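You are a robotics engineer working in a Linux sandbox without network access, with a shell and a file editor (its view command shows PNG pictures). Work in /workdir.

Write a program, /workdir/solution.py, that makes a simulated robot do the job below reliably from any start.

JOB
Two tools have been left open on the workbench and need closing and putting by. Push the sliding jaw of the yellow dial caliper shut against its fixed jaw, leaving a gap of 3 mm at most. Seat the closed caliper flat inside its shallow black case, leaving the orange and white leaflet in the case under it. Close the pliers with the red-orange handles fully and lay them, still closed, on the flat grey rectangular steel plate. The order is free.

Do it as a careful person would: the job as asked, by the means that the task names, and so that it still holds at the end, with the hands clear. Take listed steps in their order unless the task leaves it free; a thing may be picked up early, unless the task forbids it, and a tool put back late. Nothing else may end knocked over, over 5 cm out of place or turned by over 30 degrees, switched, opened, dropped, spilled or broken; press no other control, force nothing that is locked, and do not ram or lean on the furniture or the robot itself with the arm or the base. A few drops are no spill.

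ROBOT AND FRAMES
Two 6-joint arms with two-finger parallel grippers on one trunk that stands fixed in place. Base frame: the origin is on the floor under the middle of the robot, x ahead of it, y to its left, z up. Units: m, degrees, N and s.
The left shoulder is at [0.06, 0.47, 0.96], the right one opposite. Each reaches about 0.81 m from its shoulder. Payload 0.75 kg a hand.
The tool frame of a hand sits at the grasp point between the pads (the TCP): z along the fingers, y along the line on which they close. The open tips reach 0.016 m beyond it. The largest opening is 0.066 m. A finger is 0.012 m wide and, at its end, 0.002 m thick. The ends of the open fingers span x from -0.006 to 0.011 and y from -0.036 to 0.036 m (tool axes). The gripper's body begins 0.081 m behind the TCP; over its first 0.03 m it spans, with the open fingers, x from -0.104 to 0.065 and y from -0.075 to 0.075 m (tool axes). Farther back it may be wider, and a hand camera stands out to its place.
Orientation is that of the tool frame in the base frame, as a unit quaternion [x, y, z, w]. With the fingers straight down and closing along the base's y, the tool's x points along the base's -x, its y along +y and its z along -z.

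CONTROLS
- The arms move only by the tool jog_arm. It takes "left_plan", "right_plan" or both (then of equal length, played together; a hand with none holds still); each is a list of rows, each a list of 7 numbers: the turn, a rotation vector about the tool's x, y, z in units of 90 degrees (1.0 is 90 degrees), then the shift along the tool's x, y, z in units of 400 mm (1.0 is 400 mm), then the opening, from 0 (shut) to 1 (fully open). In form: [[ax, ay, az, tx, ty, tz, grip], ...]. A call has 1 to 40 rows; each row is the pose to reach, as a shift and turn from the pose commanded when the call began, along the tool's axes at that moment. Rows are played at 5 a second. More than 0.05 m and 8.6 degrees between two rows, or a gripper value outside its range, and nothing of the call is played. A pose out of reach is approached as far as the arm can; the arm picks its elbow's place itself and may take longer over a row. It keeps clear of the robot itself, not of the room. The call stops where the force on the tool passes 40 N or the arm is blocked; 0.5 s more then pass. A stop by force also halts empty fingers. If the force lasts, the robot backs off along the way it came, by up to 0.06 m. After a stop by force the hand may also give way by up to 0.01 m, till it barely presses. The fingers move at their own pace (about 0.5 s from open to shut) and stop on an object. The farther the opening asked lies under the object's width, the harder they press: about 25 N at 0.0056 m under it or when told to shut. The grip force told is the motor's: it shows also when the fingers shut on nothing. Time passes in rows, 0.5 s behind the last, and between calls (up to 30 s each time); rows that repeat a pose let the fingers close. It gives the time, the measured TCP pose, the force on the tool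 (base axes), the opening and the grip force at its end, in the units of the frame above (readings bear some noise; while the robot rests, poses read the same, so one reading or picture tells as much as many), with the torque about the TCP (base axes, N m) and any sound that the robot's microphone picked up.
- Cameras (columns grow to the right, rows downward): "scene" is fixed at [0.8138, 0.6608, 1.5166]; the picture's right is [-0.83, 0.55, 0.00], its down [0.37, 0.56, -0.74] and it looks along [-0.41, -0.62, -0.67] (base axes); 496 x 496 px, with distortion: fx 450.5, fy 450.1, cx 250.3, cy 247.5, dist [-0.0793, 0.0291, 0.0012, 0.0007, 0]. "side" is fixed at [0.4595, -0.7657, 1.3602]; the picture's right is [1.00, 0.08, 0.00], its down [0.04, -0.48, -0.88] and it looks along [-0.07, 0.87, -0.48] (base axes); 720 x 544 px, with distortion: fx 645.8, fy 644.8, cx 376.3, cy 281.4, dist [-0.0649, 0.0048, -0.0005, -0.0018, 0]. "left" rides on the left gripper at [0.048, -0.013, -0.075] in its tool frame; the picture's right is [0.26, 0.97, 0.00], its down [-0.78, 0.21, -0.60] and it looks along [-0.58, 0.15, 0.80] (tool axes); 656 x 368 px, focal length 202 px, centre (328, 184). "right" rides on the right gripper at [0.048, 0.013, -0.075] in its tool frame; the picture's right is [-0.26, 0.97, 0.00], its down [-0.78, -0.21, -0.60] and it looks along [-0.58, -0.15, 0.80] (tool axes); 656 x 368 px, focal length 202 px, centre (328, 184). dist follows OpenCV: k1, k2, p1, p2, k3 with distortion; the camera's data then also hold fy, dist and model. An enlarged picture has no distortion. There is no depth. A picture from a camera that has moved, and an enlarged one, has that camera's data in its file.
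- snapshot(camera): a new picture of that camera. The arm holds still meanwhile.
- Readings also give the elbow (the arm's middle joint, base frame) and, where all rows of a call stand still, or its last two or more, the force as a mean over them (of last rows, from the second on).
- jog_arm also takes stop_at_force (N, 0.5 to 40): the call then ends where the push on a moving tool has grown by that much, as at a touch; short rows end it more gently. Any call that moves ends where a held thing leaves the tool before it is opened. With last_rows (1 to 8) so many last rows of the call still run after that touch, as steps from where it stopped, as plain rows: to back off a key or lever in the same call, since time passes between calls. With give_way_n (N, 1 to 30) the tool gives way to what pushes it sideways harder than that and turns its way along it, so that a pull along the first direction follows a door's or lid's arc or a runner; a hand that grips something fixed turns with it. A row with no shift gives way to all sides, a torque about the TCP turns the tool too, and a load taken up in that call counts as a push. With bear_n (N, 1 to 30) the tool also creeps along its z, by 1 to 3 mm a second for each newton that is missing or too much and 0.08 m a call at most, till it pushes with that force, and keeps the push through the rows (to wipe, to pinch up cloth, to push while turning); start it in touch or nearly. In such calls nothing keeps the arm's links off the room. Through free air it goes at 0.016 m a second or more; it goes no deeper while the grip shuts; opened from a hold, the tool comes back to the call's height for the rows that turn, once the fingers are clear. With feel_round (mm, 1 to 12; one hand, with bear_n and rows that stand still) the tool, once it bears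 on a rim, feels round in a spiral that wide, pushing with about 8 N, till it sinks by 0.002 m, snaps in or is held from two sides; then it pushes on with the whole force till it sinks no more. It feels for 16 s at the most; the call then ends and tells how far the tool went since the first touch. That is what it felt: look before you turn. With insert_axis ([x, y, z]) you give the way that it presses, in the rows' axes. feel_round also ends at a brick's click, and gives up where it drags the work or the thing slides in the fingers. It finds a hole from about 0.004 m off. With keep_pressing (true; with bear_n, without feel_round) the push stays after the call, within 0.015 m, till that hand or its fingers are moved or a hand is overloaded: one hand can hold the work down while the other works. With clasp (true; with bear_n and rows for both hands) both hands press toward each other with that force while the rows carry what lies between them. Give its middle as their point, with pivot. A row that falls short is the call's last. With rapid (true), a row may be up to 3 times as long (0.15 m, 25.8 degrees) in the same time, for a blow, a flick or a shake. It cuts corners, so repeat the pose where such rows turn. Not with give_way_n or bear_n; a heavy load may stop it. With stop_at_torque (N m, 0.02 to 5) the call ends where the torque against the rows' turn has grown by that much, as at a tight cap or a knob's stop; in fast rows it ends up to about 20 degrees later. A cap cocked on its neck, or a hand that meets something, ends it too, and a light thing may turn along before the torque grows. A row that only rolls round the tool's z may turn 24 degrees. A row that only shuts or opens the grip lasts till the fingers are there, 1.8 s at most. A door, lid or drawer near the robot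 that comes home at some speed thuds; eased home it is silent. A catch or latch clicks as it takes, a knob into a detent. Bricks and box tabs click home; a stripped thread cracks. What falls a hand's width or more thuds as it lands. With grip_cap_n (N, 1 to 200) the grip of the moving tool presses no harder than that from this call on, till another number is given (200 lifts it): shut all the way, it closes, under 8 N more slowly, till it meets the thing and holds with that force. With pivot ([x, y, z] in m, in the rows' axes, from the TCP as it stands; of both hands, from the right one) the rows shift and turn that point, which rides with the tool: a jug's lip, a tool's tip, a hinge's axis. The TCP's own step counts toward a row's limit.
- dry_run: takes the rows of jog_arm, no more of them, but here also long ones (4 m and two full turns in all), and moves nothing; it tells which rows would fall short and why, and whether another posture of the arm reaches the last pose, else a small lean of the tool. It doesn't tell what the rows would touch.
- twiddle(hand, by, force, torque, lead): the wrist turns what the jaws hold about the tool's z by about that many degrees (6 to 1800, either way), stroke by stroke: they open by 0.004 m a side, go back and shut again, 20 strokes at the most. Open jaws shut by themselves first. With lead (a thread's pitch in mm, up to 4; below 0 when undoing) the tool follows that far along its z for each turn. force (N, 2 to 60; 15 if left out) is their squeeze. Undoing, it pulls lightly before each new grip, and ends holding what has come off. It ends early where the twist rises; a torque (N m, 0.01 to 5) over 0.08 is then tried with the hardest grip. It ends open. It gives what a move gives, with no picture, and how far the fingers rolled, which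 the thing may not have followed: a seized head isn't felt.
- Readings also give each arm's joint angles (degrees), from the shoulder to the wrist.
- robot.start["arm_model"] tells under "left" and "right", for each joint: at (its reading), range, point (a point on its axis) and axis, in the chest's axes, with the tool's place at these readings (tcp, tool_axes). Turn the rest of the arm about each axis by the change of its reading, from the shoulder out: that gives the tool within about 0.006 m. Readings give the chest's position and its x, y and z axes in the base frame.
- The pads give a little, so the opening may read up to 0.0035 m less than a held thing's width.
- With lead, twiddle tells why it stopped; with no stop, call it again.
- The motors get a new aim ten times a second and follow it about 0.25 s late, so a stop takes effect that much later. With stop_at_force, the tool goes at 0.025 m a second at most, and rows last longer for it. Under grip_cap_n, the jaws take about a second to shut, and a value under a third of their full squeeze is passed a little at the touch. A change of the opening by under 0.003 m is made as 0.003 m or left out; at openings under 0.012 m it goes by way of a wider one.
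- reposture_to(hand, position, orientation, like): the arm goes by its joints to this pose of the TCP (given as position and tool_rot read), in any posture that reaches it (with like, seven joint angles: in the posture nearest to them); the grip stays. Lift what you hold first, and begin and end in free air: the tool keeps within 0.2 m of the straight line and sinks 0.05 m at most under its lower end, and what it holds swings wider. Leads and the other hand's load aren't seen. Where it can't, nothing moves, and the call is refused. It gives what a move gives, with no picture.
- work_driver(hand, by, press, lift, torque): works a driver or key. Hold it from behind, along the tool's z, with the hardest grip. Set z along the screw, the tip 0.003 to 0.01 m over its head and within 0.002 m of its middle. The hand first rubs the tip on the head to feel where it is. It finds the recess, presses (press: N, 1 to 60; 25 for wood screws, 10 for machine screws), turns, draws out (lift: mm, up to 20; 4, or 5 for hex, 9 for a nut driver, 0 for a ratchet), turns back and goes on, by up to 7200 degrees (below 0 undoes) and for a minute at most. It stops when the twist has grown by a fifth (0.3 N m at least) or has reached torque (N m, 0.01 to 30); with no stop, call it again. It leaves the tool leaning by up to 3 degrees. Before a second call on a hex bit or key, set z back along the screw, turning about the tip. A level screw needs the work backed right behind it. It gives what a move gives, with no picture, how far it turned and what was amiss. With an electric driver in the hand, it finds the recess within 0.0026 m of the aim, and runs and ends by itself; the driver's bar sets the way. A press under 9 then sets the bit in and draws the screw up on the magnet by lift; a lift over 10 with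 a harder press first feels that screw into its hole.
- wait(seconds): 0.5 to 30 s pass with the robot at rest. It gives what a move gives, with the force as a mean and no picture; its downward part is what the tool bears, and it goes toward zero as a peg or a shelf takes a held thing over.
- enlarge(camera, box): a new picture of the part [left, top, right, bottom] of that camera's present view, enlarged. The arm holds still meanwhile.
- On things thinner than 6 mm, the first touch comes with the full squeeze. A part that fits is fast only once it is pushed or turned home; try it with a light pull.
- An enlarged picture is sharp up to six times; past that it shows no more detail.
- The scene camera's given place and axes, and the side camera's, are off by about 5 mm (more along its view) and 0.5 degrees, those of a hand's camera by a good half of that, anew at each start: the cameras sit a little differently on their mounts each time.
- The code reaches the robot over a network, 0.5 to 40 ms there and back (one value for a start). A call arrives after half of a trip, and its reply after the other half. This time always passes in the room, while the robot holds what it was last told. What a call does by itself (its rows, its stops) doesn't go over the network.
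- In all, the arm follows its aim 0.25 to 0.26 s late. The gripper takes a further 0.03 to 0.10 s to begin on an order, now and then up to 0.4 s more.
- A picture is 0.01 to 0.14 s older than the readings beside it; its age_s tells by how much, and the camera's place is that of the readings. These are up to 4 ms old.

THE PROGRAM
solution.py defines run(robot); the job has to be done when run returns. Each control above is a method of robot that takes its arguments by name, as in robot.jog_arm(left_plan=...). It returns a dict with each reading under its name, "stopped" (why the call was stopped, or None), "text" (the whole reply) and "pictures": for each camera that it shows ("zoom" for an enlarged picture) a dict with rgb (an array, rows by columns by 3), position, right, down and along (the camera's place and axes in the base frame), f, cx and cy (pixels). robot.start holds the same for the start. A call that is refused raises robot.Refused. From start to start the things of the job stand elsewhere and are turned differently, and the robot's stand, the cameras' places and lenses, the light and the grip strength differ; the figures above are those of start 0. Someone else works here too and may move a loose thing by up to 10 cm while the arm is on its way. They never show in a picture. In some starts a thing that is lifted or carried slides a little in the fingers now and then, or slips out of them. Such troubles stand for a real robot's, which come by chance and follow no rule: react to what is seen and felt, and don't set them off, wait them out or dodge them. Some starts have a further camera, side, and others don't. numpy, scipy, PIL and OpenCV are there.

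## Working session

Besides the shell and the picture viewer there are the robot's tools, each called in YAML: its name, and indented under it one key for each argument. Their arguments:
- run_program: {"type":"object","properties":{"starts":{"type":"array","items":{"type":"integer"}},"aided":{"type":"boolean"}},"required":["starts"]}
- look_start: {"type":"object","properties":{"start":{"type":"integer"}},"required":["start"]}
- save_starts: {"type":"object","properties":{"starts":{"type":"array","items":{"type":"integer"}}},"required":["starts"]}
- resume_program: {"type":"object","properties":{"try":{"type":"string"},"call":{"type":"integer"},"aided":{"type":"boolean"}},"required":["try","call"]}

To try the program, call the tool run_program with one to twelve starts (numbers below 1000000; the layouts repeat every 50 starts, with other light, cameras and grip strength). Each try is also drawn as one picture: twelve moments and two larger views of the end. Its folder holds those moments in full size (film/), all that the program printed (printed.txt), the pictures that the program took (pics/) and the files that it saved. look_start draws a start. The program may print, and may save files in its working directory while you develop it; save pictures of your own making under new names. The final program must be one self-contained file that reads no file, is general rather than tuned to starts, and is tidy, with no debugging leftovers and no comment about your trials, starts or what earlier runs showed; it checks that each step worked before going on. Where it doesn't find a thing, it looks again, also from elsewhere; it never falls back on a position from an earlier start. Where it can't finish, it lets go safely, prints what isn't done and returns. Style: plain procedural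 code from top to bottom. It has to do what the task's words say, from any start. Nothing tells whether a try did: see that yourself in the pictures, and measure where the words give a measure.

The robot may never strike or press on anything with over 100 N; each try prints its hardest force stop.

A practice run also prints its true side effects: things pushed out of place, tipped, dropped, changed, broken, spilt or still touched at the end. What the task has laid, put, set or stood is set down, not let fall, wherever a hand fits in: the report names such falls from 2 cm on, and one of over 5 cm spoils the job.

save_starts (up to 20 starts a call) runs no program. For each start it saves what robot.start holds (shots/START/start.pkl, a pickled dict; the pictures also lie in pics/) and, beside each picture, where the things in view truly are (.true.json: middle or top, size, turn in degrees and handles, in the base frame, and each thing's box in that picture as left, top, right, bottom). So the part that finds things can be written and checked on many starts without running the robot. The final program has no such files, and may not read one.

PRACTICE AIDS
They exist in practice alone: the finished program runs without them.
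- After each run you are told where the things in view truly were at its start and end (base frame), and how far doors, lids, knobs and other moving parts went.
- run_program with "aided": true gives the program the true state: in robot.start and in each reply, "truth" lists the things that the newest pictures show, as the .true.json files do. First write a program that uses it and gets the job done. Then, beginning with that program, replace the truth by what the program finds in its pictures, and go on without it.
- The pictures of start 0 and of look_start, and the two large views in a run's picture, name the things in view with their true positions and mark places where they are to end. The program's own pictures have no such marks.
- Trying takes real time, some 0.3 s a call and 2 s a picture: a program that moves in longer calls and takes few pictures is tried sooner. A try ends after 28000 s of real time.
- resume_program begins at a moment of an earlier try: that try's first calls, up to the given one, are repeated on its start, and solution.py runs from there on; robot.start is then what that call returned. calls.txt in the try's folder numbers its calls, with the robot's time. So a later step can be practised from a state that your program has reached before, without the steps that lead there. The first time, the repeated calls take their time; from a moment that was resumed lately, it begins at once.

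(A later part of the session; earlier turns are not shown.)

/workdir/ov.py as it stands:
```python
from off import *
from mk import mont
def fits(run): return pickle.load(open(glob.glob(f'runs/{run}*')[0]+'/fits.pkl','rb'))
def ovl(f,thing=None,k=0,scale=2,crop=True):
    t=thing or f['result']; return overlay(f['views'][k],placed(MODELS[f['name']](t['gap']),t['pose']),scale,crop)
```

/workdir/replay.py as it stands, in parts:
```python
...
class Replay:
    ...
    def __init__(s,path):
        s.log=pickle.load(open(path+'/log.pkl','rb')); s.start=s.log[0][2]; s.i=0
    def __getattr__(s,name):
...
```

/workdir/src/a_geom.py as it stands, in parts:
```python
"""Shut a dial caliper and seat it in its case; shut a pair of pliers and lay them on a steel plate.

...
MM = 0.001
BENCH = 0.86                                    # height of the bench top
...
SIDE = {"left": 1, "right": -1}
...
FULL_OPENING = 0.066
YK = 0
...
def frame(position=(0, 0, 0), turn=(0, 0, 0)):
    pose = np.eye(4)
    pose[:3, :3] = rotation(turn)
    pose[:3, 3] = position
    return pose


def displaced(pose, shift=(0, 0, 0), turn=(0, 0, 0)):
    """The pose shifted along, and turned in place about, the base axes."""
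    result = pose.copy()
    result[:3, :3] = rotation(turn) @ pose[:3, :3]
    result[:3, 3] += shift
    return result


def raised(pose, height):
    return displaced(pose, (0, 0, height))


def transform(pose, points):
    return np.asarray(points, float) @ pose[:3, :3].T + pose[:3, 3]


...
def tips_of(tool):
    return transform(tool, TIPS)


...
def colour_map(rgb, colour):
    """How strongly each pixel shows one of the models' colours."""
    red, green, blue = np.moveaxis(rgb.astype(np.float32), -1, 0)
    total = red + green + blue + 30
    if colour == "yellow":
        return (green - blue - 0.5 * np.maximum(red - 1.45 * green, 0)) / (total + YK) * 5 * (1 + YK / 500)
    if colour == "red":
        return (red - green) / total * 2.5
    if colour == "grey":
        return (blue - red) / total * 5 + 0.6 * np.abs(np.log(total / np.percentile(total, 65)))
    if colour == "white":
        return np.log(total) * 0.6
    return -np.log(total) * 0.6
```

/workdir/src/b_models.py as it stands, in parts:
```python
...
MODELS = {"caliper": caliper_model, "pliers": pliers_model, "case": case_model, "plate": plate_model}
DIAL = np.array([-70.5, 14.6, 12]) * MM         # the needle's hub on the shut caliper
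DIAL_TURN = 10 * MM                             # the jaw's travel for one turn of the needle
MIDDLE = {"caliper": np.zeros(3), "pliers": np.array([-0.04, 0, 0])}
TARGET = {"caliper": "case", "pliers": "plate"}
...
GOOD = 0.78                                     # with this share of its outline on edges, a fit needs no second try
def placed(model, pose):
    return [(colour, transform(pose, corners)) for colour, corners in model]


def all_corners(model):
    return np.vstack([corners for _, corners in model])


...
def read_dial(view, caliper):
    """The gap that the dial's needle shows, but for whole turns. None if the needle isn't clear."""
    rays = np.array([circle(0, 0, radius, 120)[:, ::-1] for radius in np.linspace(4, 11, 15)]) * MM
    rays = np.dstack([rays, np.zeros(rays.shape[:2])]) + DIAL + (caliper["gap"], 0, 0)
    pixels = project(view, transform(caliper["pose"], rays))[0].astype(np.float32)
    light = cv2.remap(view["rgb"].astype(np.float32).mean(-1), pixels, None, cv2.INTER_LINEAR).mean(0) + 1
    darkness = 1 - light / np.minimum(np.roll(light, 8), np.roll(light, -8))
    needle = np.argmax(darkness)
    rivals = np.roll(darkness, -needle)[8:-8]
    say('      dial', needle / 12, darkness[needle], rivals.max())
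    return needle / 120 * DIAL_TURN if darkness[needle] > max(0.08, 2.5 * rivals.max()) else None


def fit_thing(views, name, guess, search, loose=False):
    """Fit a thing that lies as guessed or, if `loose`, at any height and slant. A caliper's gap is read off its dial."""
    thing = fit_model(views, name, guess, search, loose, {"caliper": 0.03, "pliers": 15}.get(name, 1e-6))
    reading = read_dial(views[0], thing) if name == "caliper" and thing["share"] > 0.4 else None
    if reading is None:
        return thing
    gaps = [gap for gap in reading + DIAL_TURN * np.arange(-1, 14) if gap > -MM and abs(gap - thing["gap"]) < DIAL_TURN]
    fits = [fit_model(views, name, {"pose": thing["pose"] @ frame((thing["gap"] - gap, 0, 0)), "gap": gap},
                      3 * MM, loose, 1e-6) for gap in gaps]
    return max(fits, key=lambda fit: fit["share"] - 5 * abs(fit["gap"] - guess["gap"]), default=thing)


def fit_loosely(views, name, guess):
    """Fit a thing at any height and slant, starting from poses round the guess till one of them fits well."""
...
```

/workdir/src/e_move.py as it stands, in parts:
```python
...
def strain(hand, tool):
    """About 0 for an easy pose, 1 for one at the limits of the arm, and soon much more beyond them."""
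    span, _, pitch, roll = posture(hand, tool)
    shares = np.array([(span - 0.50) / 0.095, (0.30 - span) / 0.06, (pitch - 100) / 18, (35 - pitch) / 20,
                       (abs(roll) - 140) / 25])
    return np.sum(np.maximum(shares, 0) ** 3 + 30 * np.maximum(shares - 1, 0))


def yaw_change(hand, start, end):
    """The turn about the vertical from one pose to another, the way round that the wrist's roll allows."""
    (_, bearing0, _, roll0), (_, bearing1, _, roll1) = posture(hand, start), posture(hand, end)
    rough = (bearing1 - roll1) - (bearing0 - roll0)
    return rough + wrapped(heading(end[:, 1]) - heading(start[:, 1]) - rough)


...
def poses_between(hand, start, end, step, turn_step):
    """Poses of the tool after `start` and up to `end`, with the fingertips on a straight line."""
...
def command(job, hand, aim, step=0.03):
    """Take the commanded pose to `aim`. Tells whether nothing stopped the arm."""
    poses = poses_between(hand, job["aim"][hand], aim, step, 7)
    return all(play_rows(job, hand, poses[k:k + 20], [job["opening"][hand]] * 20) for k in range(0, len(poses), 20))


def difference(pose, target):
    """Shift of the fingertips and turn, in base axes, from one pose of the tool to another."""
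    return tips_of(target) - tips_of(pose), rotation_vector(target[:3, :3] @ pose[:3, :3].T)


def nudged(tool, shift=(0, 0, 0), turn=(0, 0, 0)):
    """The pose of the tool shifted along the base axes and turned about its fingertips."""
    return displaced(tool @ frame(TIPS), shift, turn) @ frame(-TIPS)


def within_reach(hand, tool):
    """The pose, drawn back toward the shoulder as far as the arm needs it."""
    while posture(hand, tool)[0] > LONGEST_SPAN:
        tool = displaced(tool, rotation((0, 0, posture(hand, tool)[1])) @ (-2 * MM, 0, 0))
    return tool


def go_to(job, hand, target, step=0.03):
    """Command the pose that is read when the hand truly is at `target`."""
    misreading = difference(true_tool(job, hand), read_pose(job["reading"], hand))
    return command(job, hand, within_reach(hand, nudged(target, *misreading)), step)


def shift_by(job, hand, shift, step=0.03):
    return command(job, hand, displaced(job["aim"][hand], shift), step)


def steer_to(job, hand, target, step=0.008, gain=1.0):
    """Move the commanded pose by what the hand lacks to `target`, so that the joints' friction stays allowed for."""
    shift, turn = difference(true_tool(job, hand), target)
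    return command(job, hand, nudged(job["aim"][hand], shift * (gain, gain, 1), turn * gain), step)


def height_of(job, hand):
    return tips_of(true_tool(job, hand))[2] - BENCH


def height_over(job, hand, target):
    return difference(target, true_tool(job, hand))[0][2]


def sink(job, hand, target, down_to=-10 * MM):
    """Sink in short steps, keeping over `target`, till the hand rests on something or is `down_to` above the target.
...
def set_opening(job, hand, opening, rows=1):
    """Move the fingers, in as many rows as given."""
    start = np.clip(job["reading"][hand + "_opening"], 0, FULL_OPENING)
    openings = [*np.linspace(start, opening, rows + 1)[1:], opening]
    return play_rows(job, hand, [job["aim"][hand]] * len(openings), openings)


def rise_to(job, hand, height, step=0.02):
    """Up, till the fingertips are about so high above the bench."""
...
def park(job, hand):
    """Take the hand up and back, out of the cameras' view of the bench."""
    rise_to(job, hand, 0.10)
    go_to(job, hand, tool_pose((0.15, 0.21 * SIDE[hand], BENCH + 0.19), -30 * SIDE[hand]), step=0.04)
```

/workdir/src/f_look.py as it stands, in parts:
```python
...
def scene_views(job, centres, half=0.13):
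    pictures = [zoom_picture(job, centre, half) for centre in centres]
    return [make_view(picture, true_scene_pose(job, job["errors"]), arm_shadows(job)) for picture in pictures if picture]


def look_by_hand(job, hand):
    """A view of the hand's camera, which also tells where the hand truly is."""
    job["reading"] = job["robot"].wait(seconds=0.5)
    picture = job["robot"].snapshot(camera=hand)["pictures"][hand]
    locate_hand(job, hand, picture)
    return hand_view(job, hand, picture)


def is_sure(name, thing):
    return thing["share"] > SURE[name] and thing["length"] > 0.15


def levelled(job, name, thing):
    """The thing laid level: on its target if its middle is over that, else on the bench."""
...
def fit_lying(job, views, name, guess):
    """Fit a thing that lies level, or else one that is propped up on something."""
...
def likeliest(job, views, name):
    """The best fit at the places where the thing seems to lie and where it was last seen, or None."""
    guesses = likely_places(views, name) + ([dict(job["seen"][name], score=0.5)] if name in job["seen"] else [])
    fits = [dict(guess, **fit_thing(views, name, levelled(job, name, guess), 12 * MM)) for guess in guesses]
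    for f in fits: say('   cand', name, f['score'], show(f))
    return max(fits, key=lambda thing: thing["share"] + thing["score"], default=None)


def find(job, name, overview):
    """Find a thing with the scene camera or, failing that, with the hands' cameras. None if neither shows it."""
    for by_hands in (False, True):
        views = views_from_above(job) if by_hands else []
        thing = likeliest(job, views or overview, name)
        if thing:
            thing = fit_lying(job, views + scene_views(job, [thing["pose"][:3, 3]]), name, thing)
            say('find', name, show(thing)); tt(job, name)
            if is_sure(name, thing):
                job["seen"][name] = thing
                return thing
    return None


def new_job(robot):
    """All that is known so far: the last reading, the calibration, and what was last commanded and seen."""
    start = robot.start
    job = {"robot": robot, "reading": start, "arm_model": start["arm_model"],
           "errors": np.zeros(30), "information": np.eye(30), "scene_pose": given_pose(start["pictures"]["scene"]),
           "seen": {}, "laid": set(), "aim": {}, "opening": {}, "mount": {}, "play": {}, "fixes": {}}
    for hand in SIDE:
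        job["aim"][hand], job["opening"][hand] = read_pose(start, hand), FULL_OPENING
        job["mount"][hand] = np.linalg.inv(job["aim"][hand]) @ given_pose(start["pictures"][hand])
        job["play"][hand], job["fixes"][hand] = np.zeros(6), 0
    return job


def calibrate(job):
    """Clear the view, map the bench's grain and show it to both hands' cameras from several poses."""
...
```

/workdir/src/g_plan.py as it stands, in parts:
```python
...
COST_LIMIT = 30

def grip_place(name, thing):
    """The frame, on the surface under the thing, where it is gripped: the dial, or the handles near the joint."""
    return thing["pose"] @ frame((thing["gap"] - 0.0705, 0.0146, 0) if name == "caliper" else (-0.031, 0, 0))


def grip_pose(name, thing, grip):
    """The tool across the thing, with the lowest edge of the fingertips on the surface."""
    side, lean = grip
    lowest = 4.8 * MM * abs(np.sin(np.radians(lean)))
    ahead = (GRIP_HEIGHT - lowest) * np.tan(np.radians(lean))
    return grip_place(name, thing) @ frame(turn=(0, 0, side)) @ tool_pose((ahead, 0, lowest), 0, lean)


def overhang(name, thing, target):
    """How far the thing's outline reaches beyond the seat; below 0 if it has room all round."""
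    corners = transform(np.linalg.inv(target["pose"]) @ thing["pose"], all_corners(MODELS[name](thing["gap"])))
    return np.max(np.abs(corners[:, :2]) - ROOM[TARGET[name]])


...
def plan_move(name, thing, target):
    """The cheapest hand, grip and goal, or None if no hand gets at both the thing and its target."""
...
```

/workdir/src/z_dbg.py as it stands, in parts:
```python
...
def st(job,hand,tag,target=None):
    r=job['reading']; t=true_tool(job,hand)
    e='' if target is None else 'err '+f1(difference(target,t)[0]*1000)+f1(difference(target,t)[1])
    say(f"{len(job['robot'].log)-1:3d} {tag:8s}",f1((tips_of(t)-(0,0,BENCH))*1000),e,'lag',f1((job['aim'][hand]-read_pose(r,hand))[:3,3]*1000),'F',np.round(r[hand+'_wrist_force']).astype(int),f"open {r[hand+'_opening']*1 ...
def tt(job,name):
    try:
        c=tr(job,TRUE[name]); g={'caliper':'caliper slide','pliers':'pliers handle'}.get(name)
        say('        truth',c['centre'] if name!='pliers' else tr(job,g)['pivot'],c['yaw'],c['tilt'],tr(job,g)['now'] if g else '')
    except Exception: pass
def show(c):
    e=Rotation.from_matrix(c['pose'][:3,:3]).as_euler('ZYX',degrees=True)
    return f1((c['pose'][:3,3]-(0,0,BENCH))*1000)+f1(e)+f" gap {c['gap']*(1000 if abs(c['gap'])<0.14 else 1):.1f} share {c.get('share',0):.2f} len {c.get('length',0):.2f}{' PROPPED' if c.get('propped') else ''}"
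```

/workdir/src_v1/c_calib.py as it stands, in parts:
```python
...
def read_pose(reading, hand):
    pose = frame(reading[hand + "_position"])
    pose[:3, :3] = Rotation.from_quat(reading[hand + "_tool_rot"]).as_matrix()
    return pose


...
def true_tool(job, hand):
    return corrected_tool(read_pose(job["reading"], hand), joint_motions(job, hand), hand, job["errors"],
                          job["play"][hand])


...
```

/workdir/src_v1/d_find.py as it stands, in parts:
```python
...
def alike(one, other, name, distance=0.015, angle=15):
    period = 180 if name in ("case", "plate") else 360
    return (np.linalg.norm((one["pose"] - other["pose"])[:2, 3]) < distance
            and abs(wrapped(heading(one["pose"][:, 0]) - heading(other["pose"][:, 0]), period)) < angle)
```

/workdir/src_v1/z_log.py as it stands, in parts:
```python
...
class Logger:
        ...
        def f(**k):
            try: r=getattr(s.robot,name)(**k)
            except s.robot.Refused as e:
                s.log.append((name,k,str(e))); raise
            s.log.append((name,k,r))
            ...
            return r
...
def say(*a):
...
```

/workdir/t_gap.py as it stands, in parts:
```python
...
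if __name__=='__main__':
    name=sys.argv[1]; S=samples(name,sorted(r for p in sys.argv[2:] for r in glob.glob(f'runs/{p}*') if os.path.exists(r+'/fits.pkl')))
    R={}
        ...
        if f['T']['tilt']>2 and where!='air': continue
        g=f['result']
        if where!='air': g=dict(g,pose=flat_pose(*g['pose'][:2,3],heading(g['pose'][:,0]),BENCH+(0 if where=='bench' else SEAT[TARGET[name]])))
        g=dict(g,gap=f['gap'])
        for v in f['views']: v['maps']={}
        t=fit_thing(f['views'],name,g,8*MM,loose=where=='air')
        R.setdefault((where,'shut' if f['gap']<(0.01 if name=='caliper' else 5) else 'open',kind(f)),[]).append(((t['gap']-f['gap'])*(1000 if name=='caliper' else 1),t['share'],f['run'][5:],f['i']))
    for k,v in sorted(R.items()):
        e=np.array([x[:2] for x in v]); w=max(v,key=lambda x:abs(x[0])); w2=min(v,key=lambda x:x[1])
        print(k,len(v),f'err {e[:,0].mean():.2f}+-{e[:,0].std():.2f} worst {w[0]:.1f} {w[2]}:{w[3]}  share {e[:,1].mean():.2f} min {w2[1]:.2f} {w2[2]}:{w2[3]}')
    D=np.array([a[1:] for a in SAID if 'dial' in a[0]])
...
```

```bash
cd /workdir && python - <<'EOF'
p='/workdir/src/b_models.py'; s=open(p).read()
s=s.replace('''    gaps = [gap for gap in reading + DIAL_TURN * np.arange(-1, 14) if gap > -MM and abs(gap - thing["gap"]) < DIAL_TURN]
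''','''    gaps = [gap for gap in reading + DIAL_TURN * np.arange(-1, 14) if gap > -MM and abs(gap - thing["gap"]) < 14 * MM]
''')
s=s.replace('''fit["share"] - 5 * abs(fit["gap"] - guess["gap"])''','''fit["share"] - 4 * abs(fit["gap"] - guess["gap"])''')
open(p,'w').write(s)
p='/workdir/t_gap.py'; s=open(p).read()
s=s.replace("g=f['result']\n        if where","g=f['guess']\n        if where").replace("        g=dict(g,gap=f['gap'])\n","")
s=s.replace("    for k,v in sorted(R.items()):\n","    for k,v in sorted(R.items()):\n        print('     bad:',[(round(x[0],1),round(float(x[1]),2),x[2][4:]+':'+str(x[3])) for x in v if abs(x[0])>1]) if max(abs(x[0]) for x in v)>1 else 0\n")
open(p,'w').write(s)
EOF
python t_gap.py caliper 010 011
```

```text
     bad: [(np.float64(10.0), 0.72, 'start0:168')]
('air', 'shut', 'h') 6 err 1.57+-3.77 worst 10.0 011_start0:168  share 0.89 min 0.72 011_start0:168
('air', 'shut', 'hs') 28 err -0.06+-0.08 worst -0.2 010_start3:80  share 0.89 min 0.77 011_start22:168
     bad: [(np.float64(10.4), 0.79, 'start0:165'), (np.float64(9.8), 0.79, 'start0:348'), (np.float64(9.9), 0.78, 'start0:411'), (np.float64(9.8), 0.77, 'start0:461'), (np.float64(10.5), 0.87, 'start22:164')]
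('air', 'shut', 's') 5 err 10.08+-0.31 worst 10.5 011_start22:164  share 0.80 min 0.77 011_start0:461
     bad: [(np.float64(9.9), 0.74, 'start0:164'), (np.float64(9.8), 0.67, 'start0:347'), (np.float64(9.8), 0.66, 'start0:410'), (np.float64(9.8), 0.69, 'start0:460'), (np.float64(10.1), 0.75, 'start22:163')]
('air', 'shut', 'ss') 5 err 9.88+-0.11 worst 10.1 011_start22:163  share 0.70 min 0.66 011_start0:410
('bench', 'open', 'h') 16 err -0.02+-0.04 worst -0.1 010_start13:48  share 0.98 min 0.89 011_start0:48
('bench', 'open', 's') 9 err -0.02+-0.03 worst -0.1 011_start7:43  share 0.99 min 0.97 011_start0:42
('bench', 'open', 'ss') 5 err -0.05+-0.07 worst -0.2 011_start7:42  share 0.96 min 0.93 011_start22:41
('bench', 'shut', 'h') 10 err -0.05+-0.07 worst 0.1 011_start22:68  share 0.92 min 0.73 011_start0:69
('bench', 'shut', 'hs') 1 err -0.08+-0.00 worst -0.1 011_start0:70  share 0.79 min 0.79 011_start0:70
('seat', 'shut', 'h') 30 err -0.09+-0.13 worst -0.4 011_start22:242  share 0.89 min 0.72 011_start7:109
     bad: [(np.float64(10.1), 0.73, 'start22:111')]
('seat', 'shut', 'hs') 14 err 0.57+-2.65 worst 10.1 011_start22:111  share 0.81 min 0.65 011_start0:207
     bad: [(np.float64(9.9), 0.73, 'start0:106'), (np.float64(10.0), 0.77, 'start0:216'), (np.float64(9.9), 0.83, 'start22:107'), (np.float64(9.9), 0.86, 'start22:213')]
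('seat', 'shut', 's') 18 err 2.16+-4.16 worst 10.0 011_start0:216  share 0.82 min 0.63 011_start0:285
     bad: [(np.float64(9.7), 0.62, 'start0:105'), (np.float64(9.7), 0.63, 'start0:215'), (np.float64(9.5), 0.63, 'start0:284'), (np.float64(9.9), 0.72, 'start22:308'), (np.float64(9.9), 0.7, 'start22:442'), (np.float64(9.8), 0.66, 'start22:467'), (np.float64(9.8), 0.73, 'start22:533')]
('seat', 'shut', 'ss') 16 err 4.22+-4.90 worst 9.9 011_start22:308  share 0.69 min 0.62 011_start0:105
dial darkness pct [0.13 0.19 0.44 0.59] rivals [0.08 0.13 0.19] unread 0.0
```

```bash
cd /workdir && python - <<'EOF'
p='/workdir/src/a_geom.py'; s=open(p).read()
s=s.replace("/ (total + YK) * 5 * (1 + YK / 500)","/ total * 5").replace("YK = 0\n","")
open(p,'w').write(s)
p='/workdir/src/g_plan.py'; s=open(p).read()
old=s[s.index("def grip_place"):s.index("def grip_pose")]
new='''def grip_place(name, thing):
    """The frame, on the surface under the thing, where it is gripped.

    That is the caliper's dial. Open pliers fit the hand only near their joint; shut ones are held behind the guards."""
    if name == "caliper":
        return thing["pose"] @ frame((DIAL[0] + thing["gap"], DIAL[1], 0))
    return thing["pose"] @ frame((np.interp(thing["gap"], (5, 25), (-0.046, -0.031)), 0, 0))


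'''
s=s.replace(old,new)
open(p,'w').write(s)
p='/workdir/src/f_look.py'; s=open(p).read()
s=s.replace('''def look_by_hand(''','''def overview(job):
    return scene_views(job, [(0.5, -0.2), (0.5, 0.25)], 0.27)


def look_by_hand(''')
s=s.replace('def find(job, name, overview):','def find(job, name, wide_views):').replace('views or overview, name','views or wide_views, name')
s=s.replace('"laid": set()','"laid": {}')
open(p,'w').write(s)
p='/workdir/src/b_models.py'; s=open(p).read()
s=s.replace("    say('      dial', needle / 12, darkness[needle], rivals.max())\n","")
open(p,'w').write(s)
EOF
cat > src/h_work.py <<'EOF'
# ---------------------------------------------------------------- handling the two tools
# A load is a thing in the fingers: its name and gap, and the tool's pose in its frame as it was gripped
# ("grip") and as last seen ("hold").

GRIP_WIDTH = {"caliper": (0.028, 0.043), "pliers": (0.024, 0.060)}      # the opening that is read in a proper grip
PLIERS_WAIST = 0.0385                           # a wider grip is on the tips of the guards, where the pliers swing
SHUT = {"caliper": 1.5 * MM, "pliers": 1.5}     # the widest gap that counts as shut
OVERHANG = {"caliper": 1.5 * MM, "pliers": 0.035}                       # the most that may seem to lie beyond the seat
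CARRY_HEIGHT = 0.072                            # clears the other tools on the bench


def is_loaded(job, hand):
    return job["opening"][hand] == 0 and job["reading"][hand + "_opening"] > 3 * MM


def carried(job, hand, load):
    return {"pose": true_tool(job, hand) @ np.linalg.inv(load["hold"]), "gap": load["gap"]}


def fault_of(job, name, thing):
    """What is amiss with a thing that lies like this, in words, or None."""
    if thing["gap"] > SHUT[name]:
        return f"the {name}: not shut"
    if name not in job["laid"] or overhang(name, thing, job["seen"][TARGET[name]]) > OVERHANG[name]:
        return f"the {name}: not set down on the {TARGET[name]}"
    return None


def look_closely(job, hand, name, guess):
    """A lying thing as seen from the hand, or None if it isn't near the guess."""
    views = [look_by_hand(job, hand)]
    thing = fit_thing(views, name, levelled(job, name, guess), 8 * MM)
    if thing["share"] < GOOD or not is_sure(name, thing):
        say('doubt', name, show(thing))
        thing = fit_lying(job, views + scene_views(job, [guess["pose"][:3, 3]]), name, guess)
    say('close', name, show(thing)); tt(job, name)
    return thing if is_sure(name, thing) else None


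def look_at_load(job, hand, load):
    """Update how the load lies in the fingers. Returns the views, with the load counted as hiding part of them."""
    name = load["name"]
    views = [look_by_hand(job, hand)]
    views += scene_views(job, [transform(carried(job, hand, load)["pose"], MIDDLE[name])], 0.15)
    thing = fit_loosely(views, name, carried(job, hand, load))
    say('held', name, show(thing)); tt(job, name)
    if is_sure(name, thing):
        load.update(hold=np.linalg.inv(thing["pose"]) @ true_tool(job, hand), gap=thing["gap"])
    solids = [solid for _, solid in placed(MODELS[name](thing["gap"]), thing["pose"])]
    return [dict(view, hidden=view["hidden"] + solids) for view in views]


def follow_target(job, name, views):
    """Update where the case or the plate is, also if it has been moved. Tells whether it is in sight."""
    before = job["seen"][name]
    target = fit_thing(views, name, before, 2.5 * MM)
    say('target', show(target)); tt(job, name)
    if target["share"] < 0.45:
        elsewhere = likeliest(job, views + overview(job), name)
        elsewhere = fit_thing(views + scene_views(job, [elsewhere["pose"][:3, 3]], 0.15), name, elsewhere, 2.5 * MM)
        say('elsewhere', show(elsewhere))
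        if elsewhere["share"] > target["share"] + 0.2:
            target = elsewhere
            if target["pose"][:, 0] @ before["pose"][:, 0] < 0:
                target["pose"] = displaced(target["pose"], turn=(0, 0, 180))
    if is_sure(name, target):
        job["seen"][name] = target
    return target["share"] > 0.2


def approach(job, hand, name, thing, grip):
    """Bring the open hand close over the thing, looking at it on the way. Returns it as last seen, or None."""
    on_bench = thing["pose"][2, 3] < BENCH + 2 * MM
    job["opening"][hand] = FULL_OPENING if name == "pliers" else 0.054 if on_bench else 0.049
    for height in (0.08, 0.028):
        if thing:
            go_to(job, hand, raised(grip_pose(name, thing, grip), height)); st(job, hand, 'hover')
            thing = look_closely(job, hand, name, thing)
    return thing


def take(job, hand, name, thing, grip):
    """Come down round the thing, feel for the surface under it and grip it. Tells whether it is properly held."""
    down = grip_pose(name, thing, grip)
    surface = sink(job, hand, down, (-3 if thing.get("propped") else -10) * MM); st(job, hand, 'touched', down)
    if surface > 6 * MM:
        return False
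    pressing = job["aim"][hand]
    # The dial is gripped with the fingertips clear of the bench, so that pressing down then loads the caliper alone.
    for _ in range(12 if name == "caliper" and not thing.get("propped") else 0):
        if height_over(job, hand, down) < surface + 2.8 * MM:
            steer_to(job, hand, raised(down, surface + 5 * MM), gain=0.5); st(job, hand, '  up', down)
    set_opening(job, hand, 0.0, 5); st(job, hand, 'gripped', down)
    command(job, hand, pressing, 4 * MM)
    return GRIP_WIDTH[name][0] < job["reading"][hand + "_opening"] < GRIP_WIDTH[name][1]


def let_go(job, hand):
    """Open the fingers a little and draw them up."""
    if job["opening"][hand] == 0:
        set_opening(job, hand, np.clip(job["reading"][hand + "_opening"] + 0.012, 0.048, FULL_OPENING), 4); st(job, hand, 'opened')
    rise_to(job, hand, height_of(job, hand) + 0.025, 5 * MM); st(job, hand, 'risen')


def slide_shut(job, hand, caliper):
    """Push the gripped dial toward the fixed jaw, pressing the caliper down. Returns it as then seen, or None."""
    for _ in range(3):
        gap, along = caliper["gap"], caliper["pose"][:3, 0]
        if gap < 0.6 * MM or caliper.get("propped"):
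            break
        shift_by(job, hand, -along * (gap + 6 * MM), 5 * MM); st(job, hand, 'slid')
        left_over = along @ (tips_of(true_tool(job, hand)) - grip_place("caliper", dict(caliper, gap=0))[:3, 3])
        caliper = look_closely(job, hand, "caliper", dict(caliper, gap=max(left_over, 0)))
        if caliper is None or caliper["gap"] > gap - MM and left_over < gap - 4 * MM:
            break
    # The command has run ahead of the hand, which would spring forward once it comes free.
    shift_by(job, hand, (read_pose(job["reading"], hand) - job["aim"][hand])[:3, 3] * (1, 1, 0), 5 * MM); st(job, hand, 'relaxed')
    return caliper


def squeeze_shut(job, hand, pliers, grip):
    """Squeeze the handles, anew if need be, till the pliers are shut and held by their waist. Returns them, or None."""
    for _ in range(3):
        if not take(job, hand, "pliers", pliers, grip):
            break
        # The pliers creep toward their nose as the handles come together.
        guess = {"pose": pliers["pose"] @ frame((pliers["gap"] * 0.35 * MM, 0, 0)), "gap": 0.0}
        pliers = look_closely(job, hand, "pliers", guess)
        if pliers is None or pliers["gap"] < SHUT["pliers"] and job["reading"][hand + "_opening"] < PLIERS_WAIST:
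            return pliers
        set_opening(job, hand, FULL_OPENING, 4)
        let_go(job, hand)
        pliers = look_closely(job, hand, "pliers", pliers)
        if pliers is None:
            break
    return None


def carry_over(job, hand, load, target):
    """Lift the load and carry it, in short legs that keep its height, till the tool is over `target`."""
    start = true_tool(job, hand)
    if np.hypot(*difference(start, target)[0][:2]) < 0.025 and abs(yaw_change(hand, start, target)) < 15:
        height = max(tips_of(target)[2] - BENCH + 0.03, height_of(job, hand))
    else:
        rise_to(job, hand, CARRY_HEIGHT, 0.01); st(job, hand, 'lifted')
        if is_loaded(job, hand):
            look_at_load(job, hand, load)
        thing = carried(job, hand, load)
        lowest = transform(thing["pose"], all_corners(MODELS[load["name"]](thing["gap"])))[:, 2].min()
        height = CARRY_HEIGHT + max(tips_of(true_tool(job, hand))[2] - lowest - 8 * MM, 0)
    rise_to(job, hand, height, 0.01)
    for pose in poses_between(hand, true_tool(job, hand), raised(target, BENCH + height - tips_of(target)[2]), 0.07, 40):
        if is_loaded(job, hand):
            steer_to(job, hand, within_reach(hand, pose), 0.02); st(job, hand, 'carry', pose)


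def tool_for(job, load, goal):
    """The tool's pose that has the load at `goal`, which is given in the frame of its target.

    The tool keeps its slant: a load that has tipped in the fingers is levelled again by the surface."""
    shift, turn = difference(load["grip"], load["hold"])
    return job["seen"][TARGET[load["name"]]]["pose"] @ goal @ nudged(load["grip"], shift, (0, 0, turn[2]))


def lay_down(job, hand, load, goal):
    """Carry the load to its target and lower it, looking on the way down. Tells whether it rests there properly."""
    name = load["name"]
    for _ in range(4):
        carry_over(job, hand, load, tool_for(job, load, goal))
        for down_to in (0.026, -0.01):
            if not is_loaded(job, hand) or not follow_target(job, TARGET[name], look_at_load(job, hand, load)):
                return False
            tool = tool_for(job, load, goal)
            if strain(hand, tool) > COST_LIMIT:
                return False
            if np.hypot(*difference(true_tool(job, hand), tool)[0][:2]) > 0.025:
                break
            sink(job, hand, tool, down_to); st(job, hand, 'sunk', tool)
        else:
            follow_target(job, TARGET[name], look_at_load(job, hand, load))
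            beyond = overhang(name, carried(job, hand, load), job["seen"][TARGET[name]])
            say('overhang', beyond * 1000)
            if is_loaded(job, hand) and beyond < OVERHANG[name] - 2.5 * MM:
                return True
    return False


def shut_and_move(job, name, thing, plan):
    """With the hand over the thing: shut it, lay it on its target, or else back where it lay, and let go."""
    hand = plan["hand"]
    if name == "caliper":
        thing = slide_shut(job, hand, thing) if take(job, hand, name, thing, plan["grip"]) else None
    else:
        thing = squeeze_shut(job, hand, thing, plan["grip"])
    if thing is None:
        let_go(job, hand)
        return
    job["laid"].pop(name, None)
    home = true_tool(job, hand)
    grip = np.linalg.inv(thing["pose"]) @ home
    load = {"name": name, "gap": thing["gap"], "grip": grip, "hold": grip}
    if lay_down(job, hand, load, np.linalg.inv(job["seen"][TARGET[name]]["pose"]) @ plan["goal"]):
        thing = carried(job, hand, load)
        if name == "caliper" and thing["gap"] > SHUT[name]:
            thing = slide_shut(job, hand, thing) or thing
        let_go(job, hand)
        job["seen"][name] = job["laid"][name] = look_closely(job, hand, name, thing) or thing
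        return
    say('NOT LAID', is_loaded(job, hand), job['reading']['stopped'])
    if is_loaded(job, hand):
        carry_over(job, hand, load, home)
        sink(job, hand, home)
    let_go(job, hand)


def put_by(job, name):
    """One attempt at a thing. It is left alone if it turns out, from close by, to lie as it should."""
    plan = plan_move(name, job["seen"][name], job["seen"][TARGET[name]])
    if plan is None:
        return
    say('plan', plan['cost'], plan['hand'], plan['grip'], show({'pose': plan['goal'], 'gap': 0}))
    thing = approach(job, plan["hand"], name, job["seen"][name], plan["grip"])
    if thing and fault_of(job, name, thing):
        shut_and_move(job, name, thing, plan)
    elif thing:
        job["laid"][name] = thing
    park(job, plan["hand"])


# ---------------------------------------------------------------- the job

def inspect(job, name, wide_views):
    """Find a thing and its target. Returns what is amiss, or None, and whether both were found."""
    for sought in (TARGET[name], name):
        if find(job, sought, wide_views) is None:
            return f"the {sought} wasn't found", False
    thing, laid = job["seen"][name], job["laid"].get(name)
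    if laid and alike(laid, thing, name):
        thing = laid
    say('state', name, overhang(name, thing, job["seen"][TARGET[name]]) * 1000, thing['gap'], fault_of(job, name, thing))
    return fault_of(job, name, thing), True


def work(job):
    """Look, and put by whatever needs it, till a last look finds nothing to do. Returns the faults that are left."""
    attempts = dict.fromkeys(TARGET, 0)
    while True:
        wide_views, faults = overview(job), []
        for name in TARGET:
            fault, found = inspect(job, name, wide_views)
            if fault and attempts[name] < 6:
                attempts[name] += 1 if found else 3
                if found:
                    put_by(job, name)
                break
            faults += [fault] if fault else []
        else:
            return faults


def run(robot):
    job = new_job(robot)
    try:
        calibrate(job)
        faults = work(job)
    except robot.Refused as refusal:
        faults = [f"the work was broken off: {refusal}"]
        for hand in SIDE:
            if is_loaded(job, hand):
                sink(job, hand, raised(true_tool(job, hand), -height_of(job, hand)))
            let_go(job, hand)
            park(job, hand)
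    for fault in faults:
        print("Not done:", fault)
    if not faults:
        print("Done: the caliper lies shut in its case and the pliers lie shut on the plate.")


EOF
./build.sh
cat > rs.py <<'EOF'
"""rs.py RUNPREFIX: short summary of aided runs"""
import sys,glob,pickle,numpy as np,re
for run in sorted(r for p in sys.argv[1:] for r in glob.glob(f'runs/{p}*')):
    L=pickle.load(open(run+'/log.pkl','rb')); N=open(run+'/notes.txt').read().split('\n')
    first={};last={};F=0
    for n,a,r in L:
        if isinstance(r,str): print('  REFUSED',r[:200]); continue
        for t in r.get('truth') or []:
            if 'centre' in t and 'yaw' in t and 'nut' not in t['name'] and 'bolt' not in t['name']:
                first.setdefault(t['name'],t); last[t['name']]=t
        if r.get('stopped'): print('  stop',r['stopped'][:150])
    mv=[f"{k} {np.linalg.norm(np.subtract(first[k]['centre'],last[k]['centre']))*1000:.0f}mm {last[k]['yaw']-first[k]['yaw']:.0f}d" for k in first if k not in('pliers','dial caliper') and np.linalg.norm(np.subtract(first[k]['centre'],last[k]['centre']))>0.0025]
    cnt=lambda w:sum(l.startswith(w) for l in N)
    tilt=[int(N[i+1].split()[-2]) for i,l in enumerate(N) if l.startswith('held') and N[i+1].strip().startswith('truth')]
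    print(run[5:],len(L),'plans',[' '.join(l.split()[1:5]) for l in N if l.startswith('plan')],'doubt',cnt('doubt'),'else',cnt('elsewhere'),'notlaid',cnt('NOT LAID'),'grips',[re.search(r'open (\S+)',l)[1] for l in N if 'gripped' in l],'tilt',max(tilt+[0]),'over',[l.split()[1] for l in N if l.startswith('overhang')],'moved',mv)
EOF
```

```text
(no output)
```

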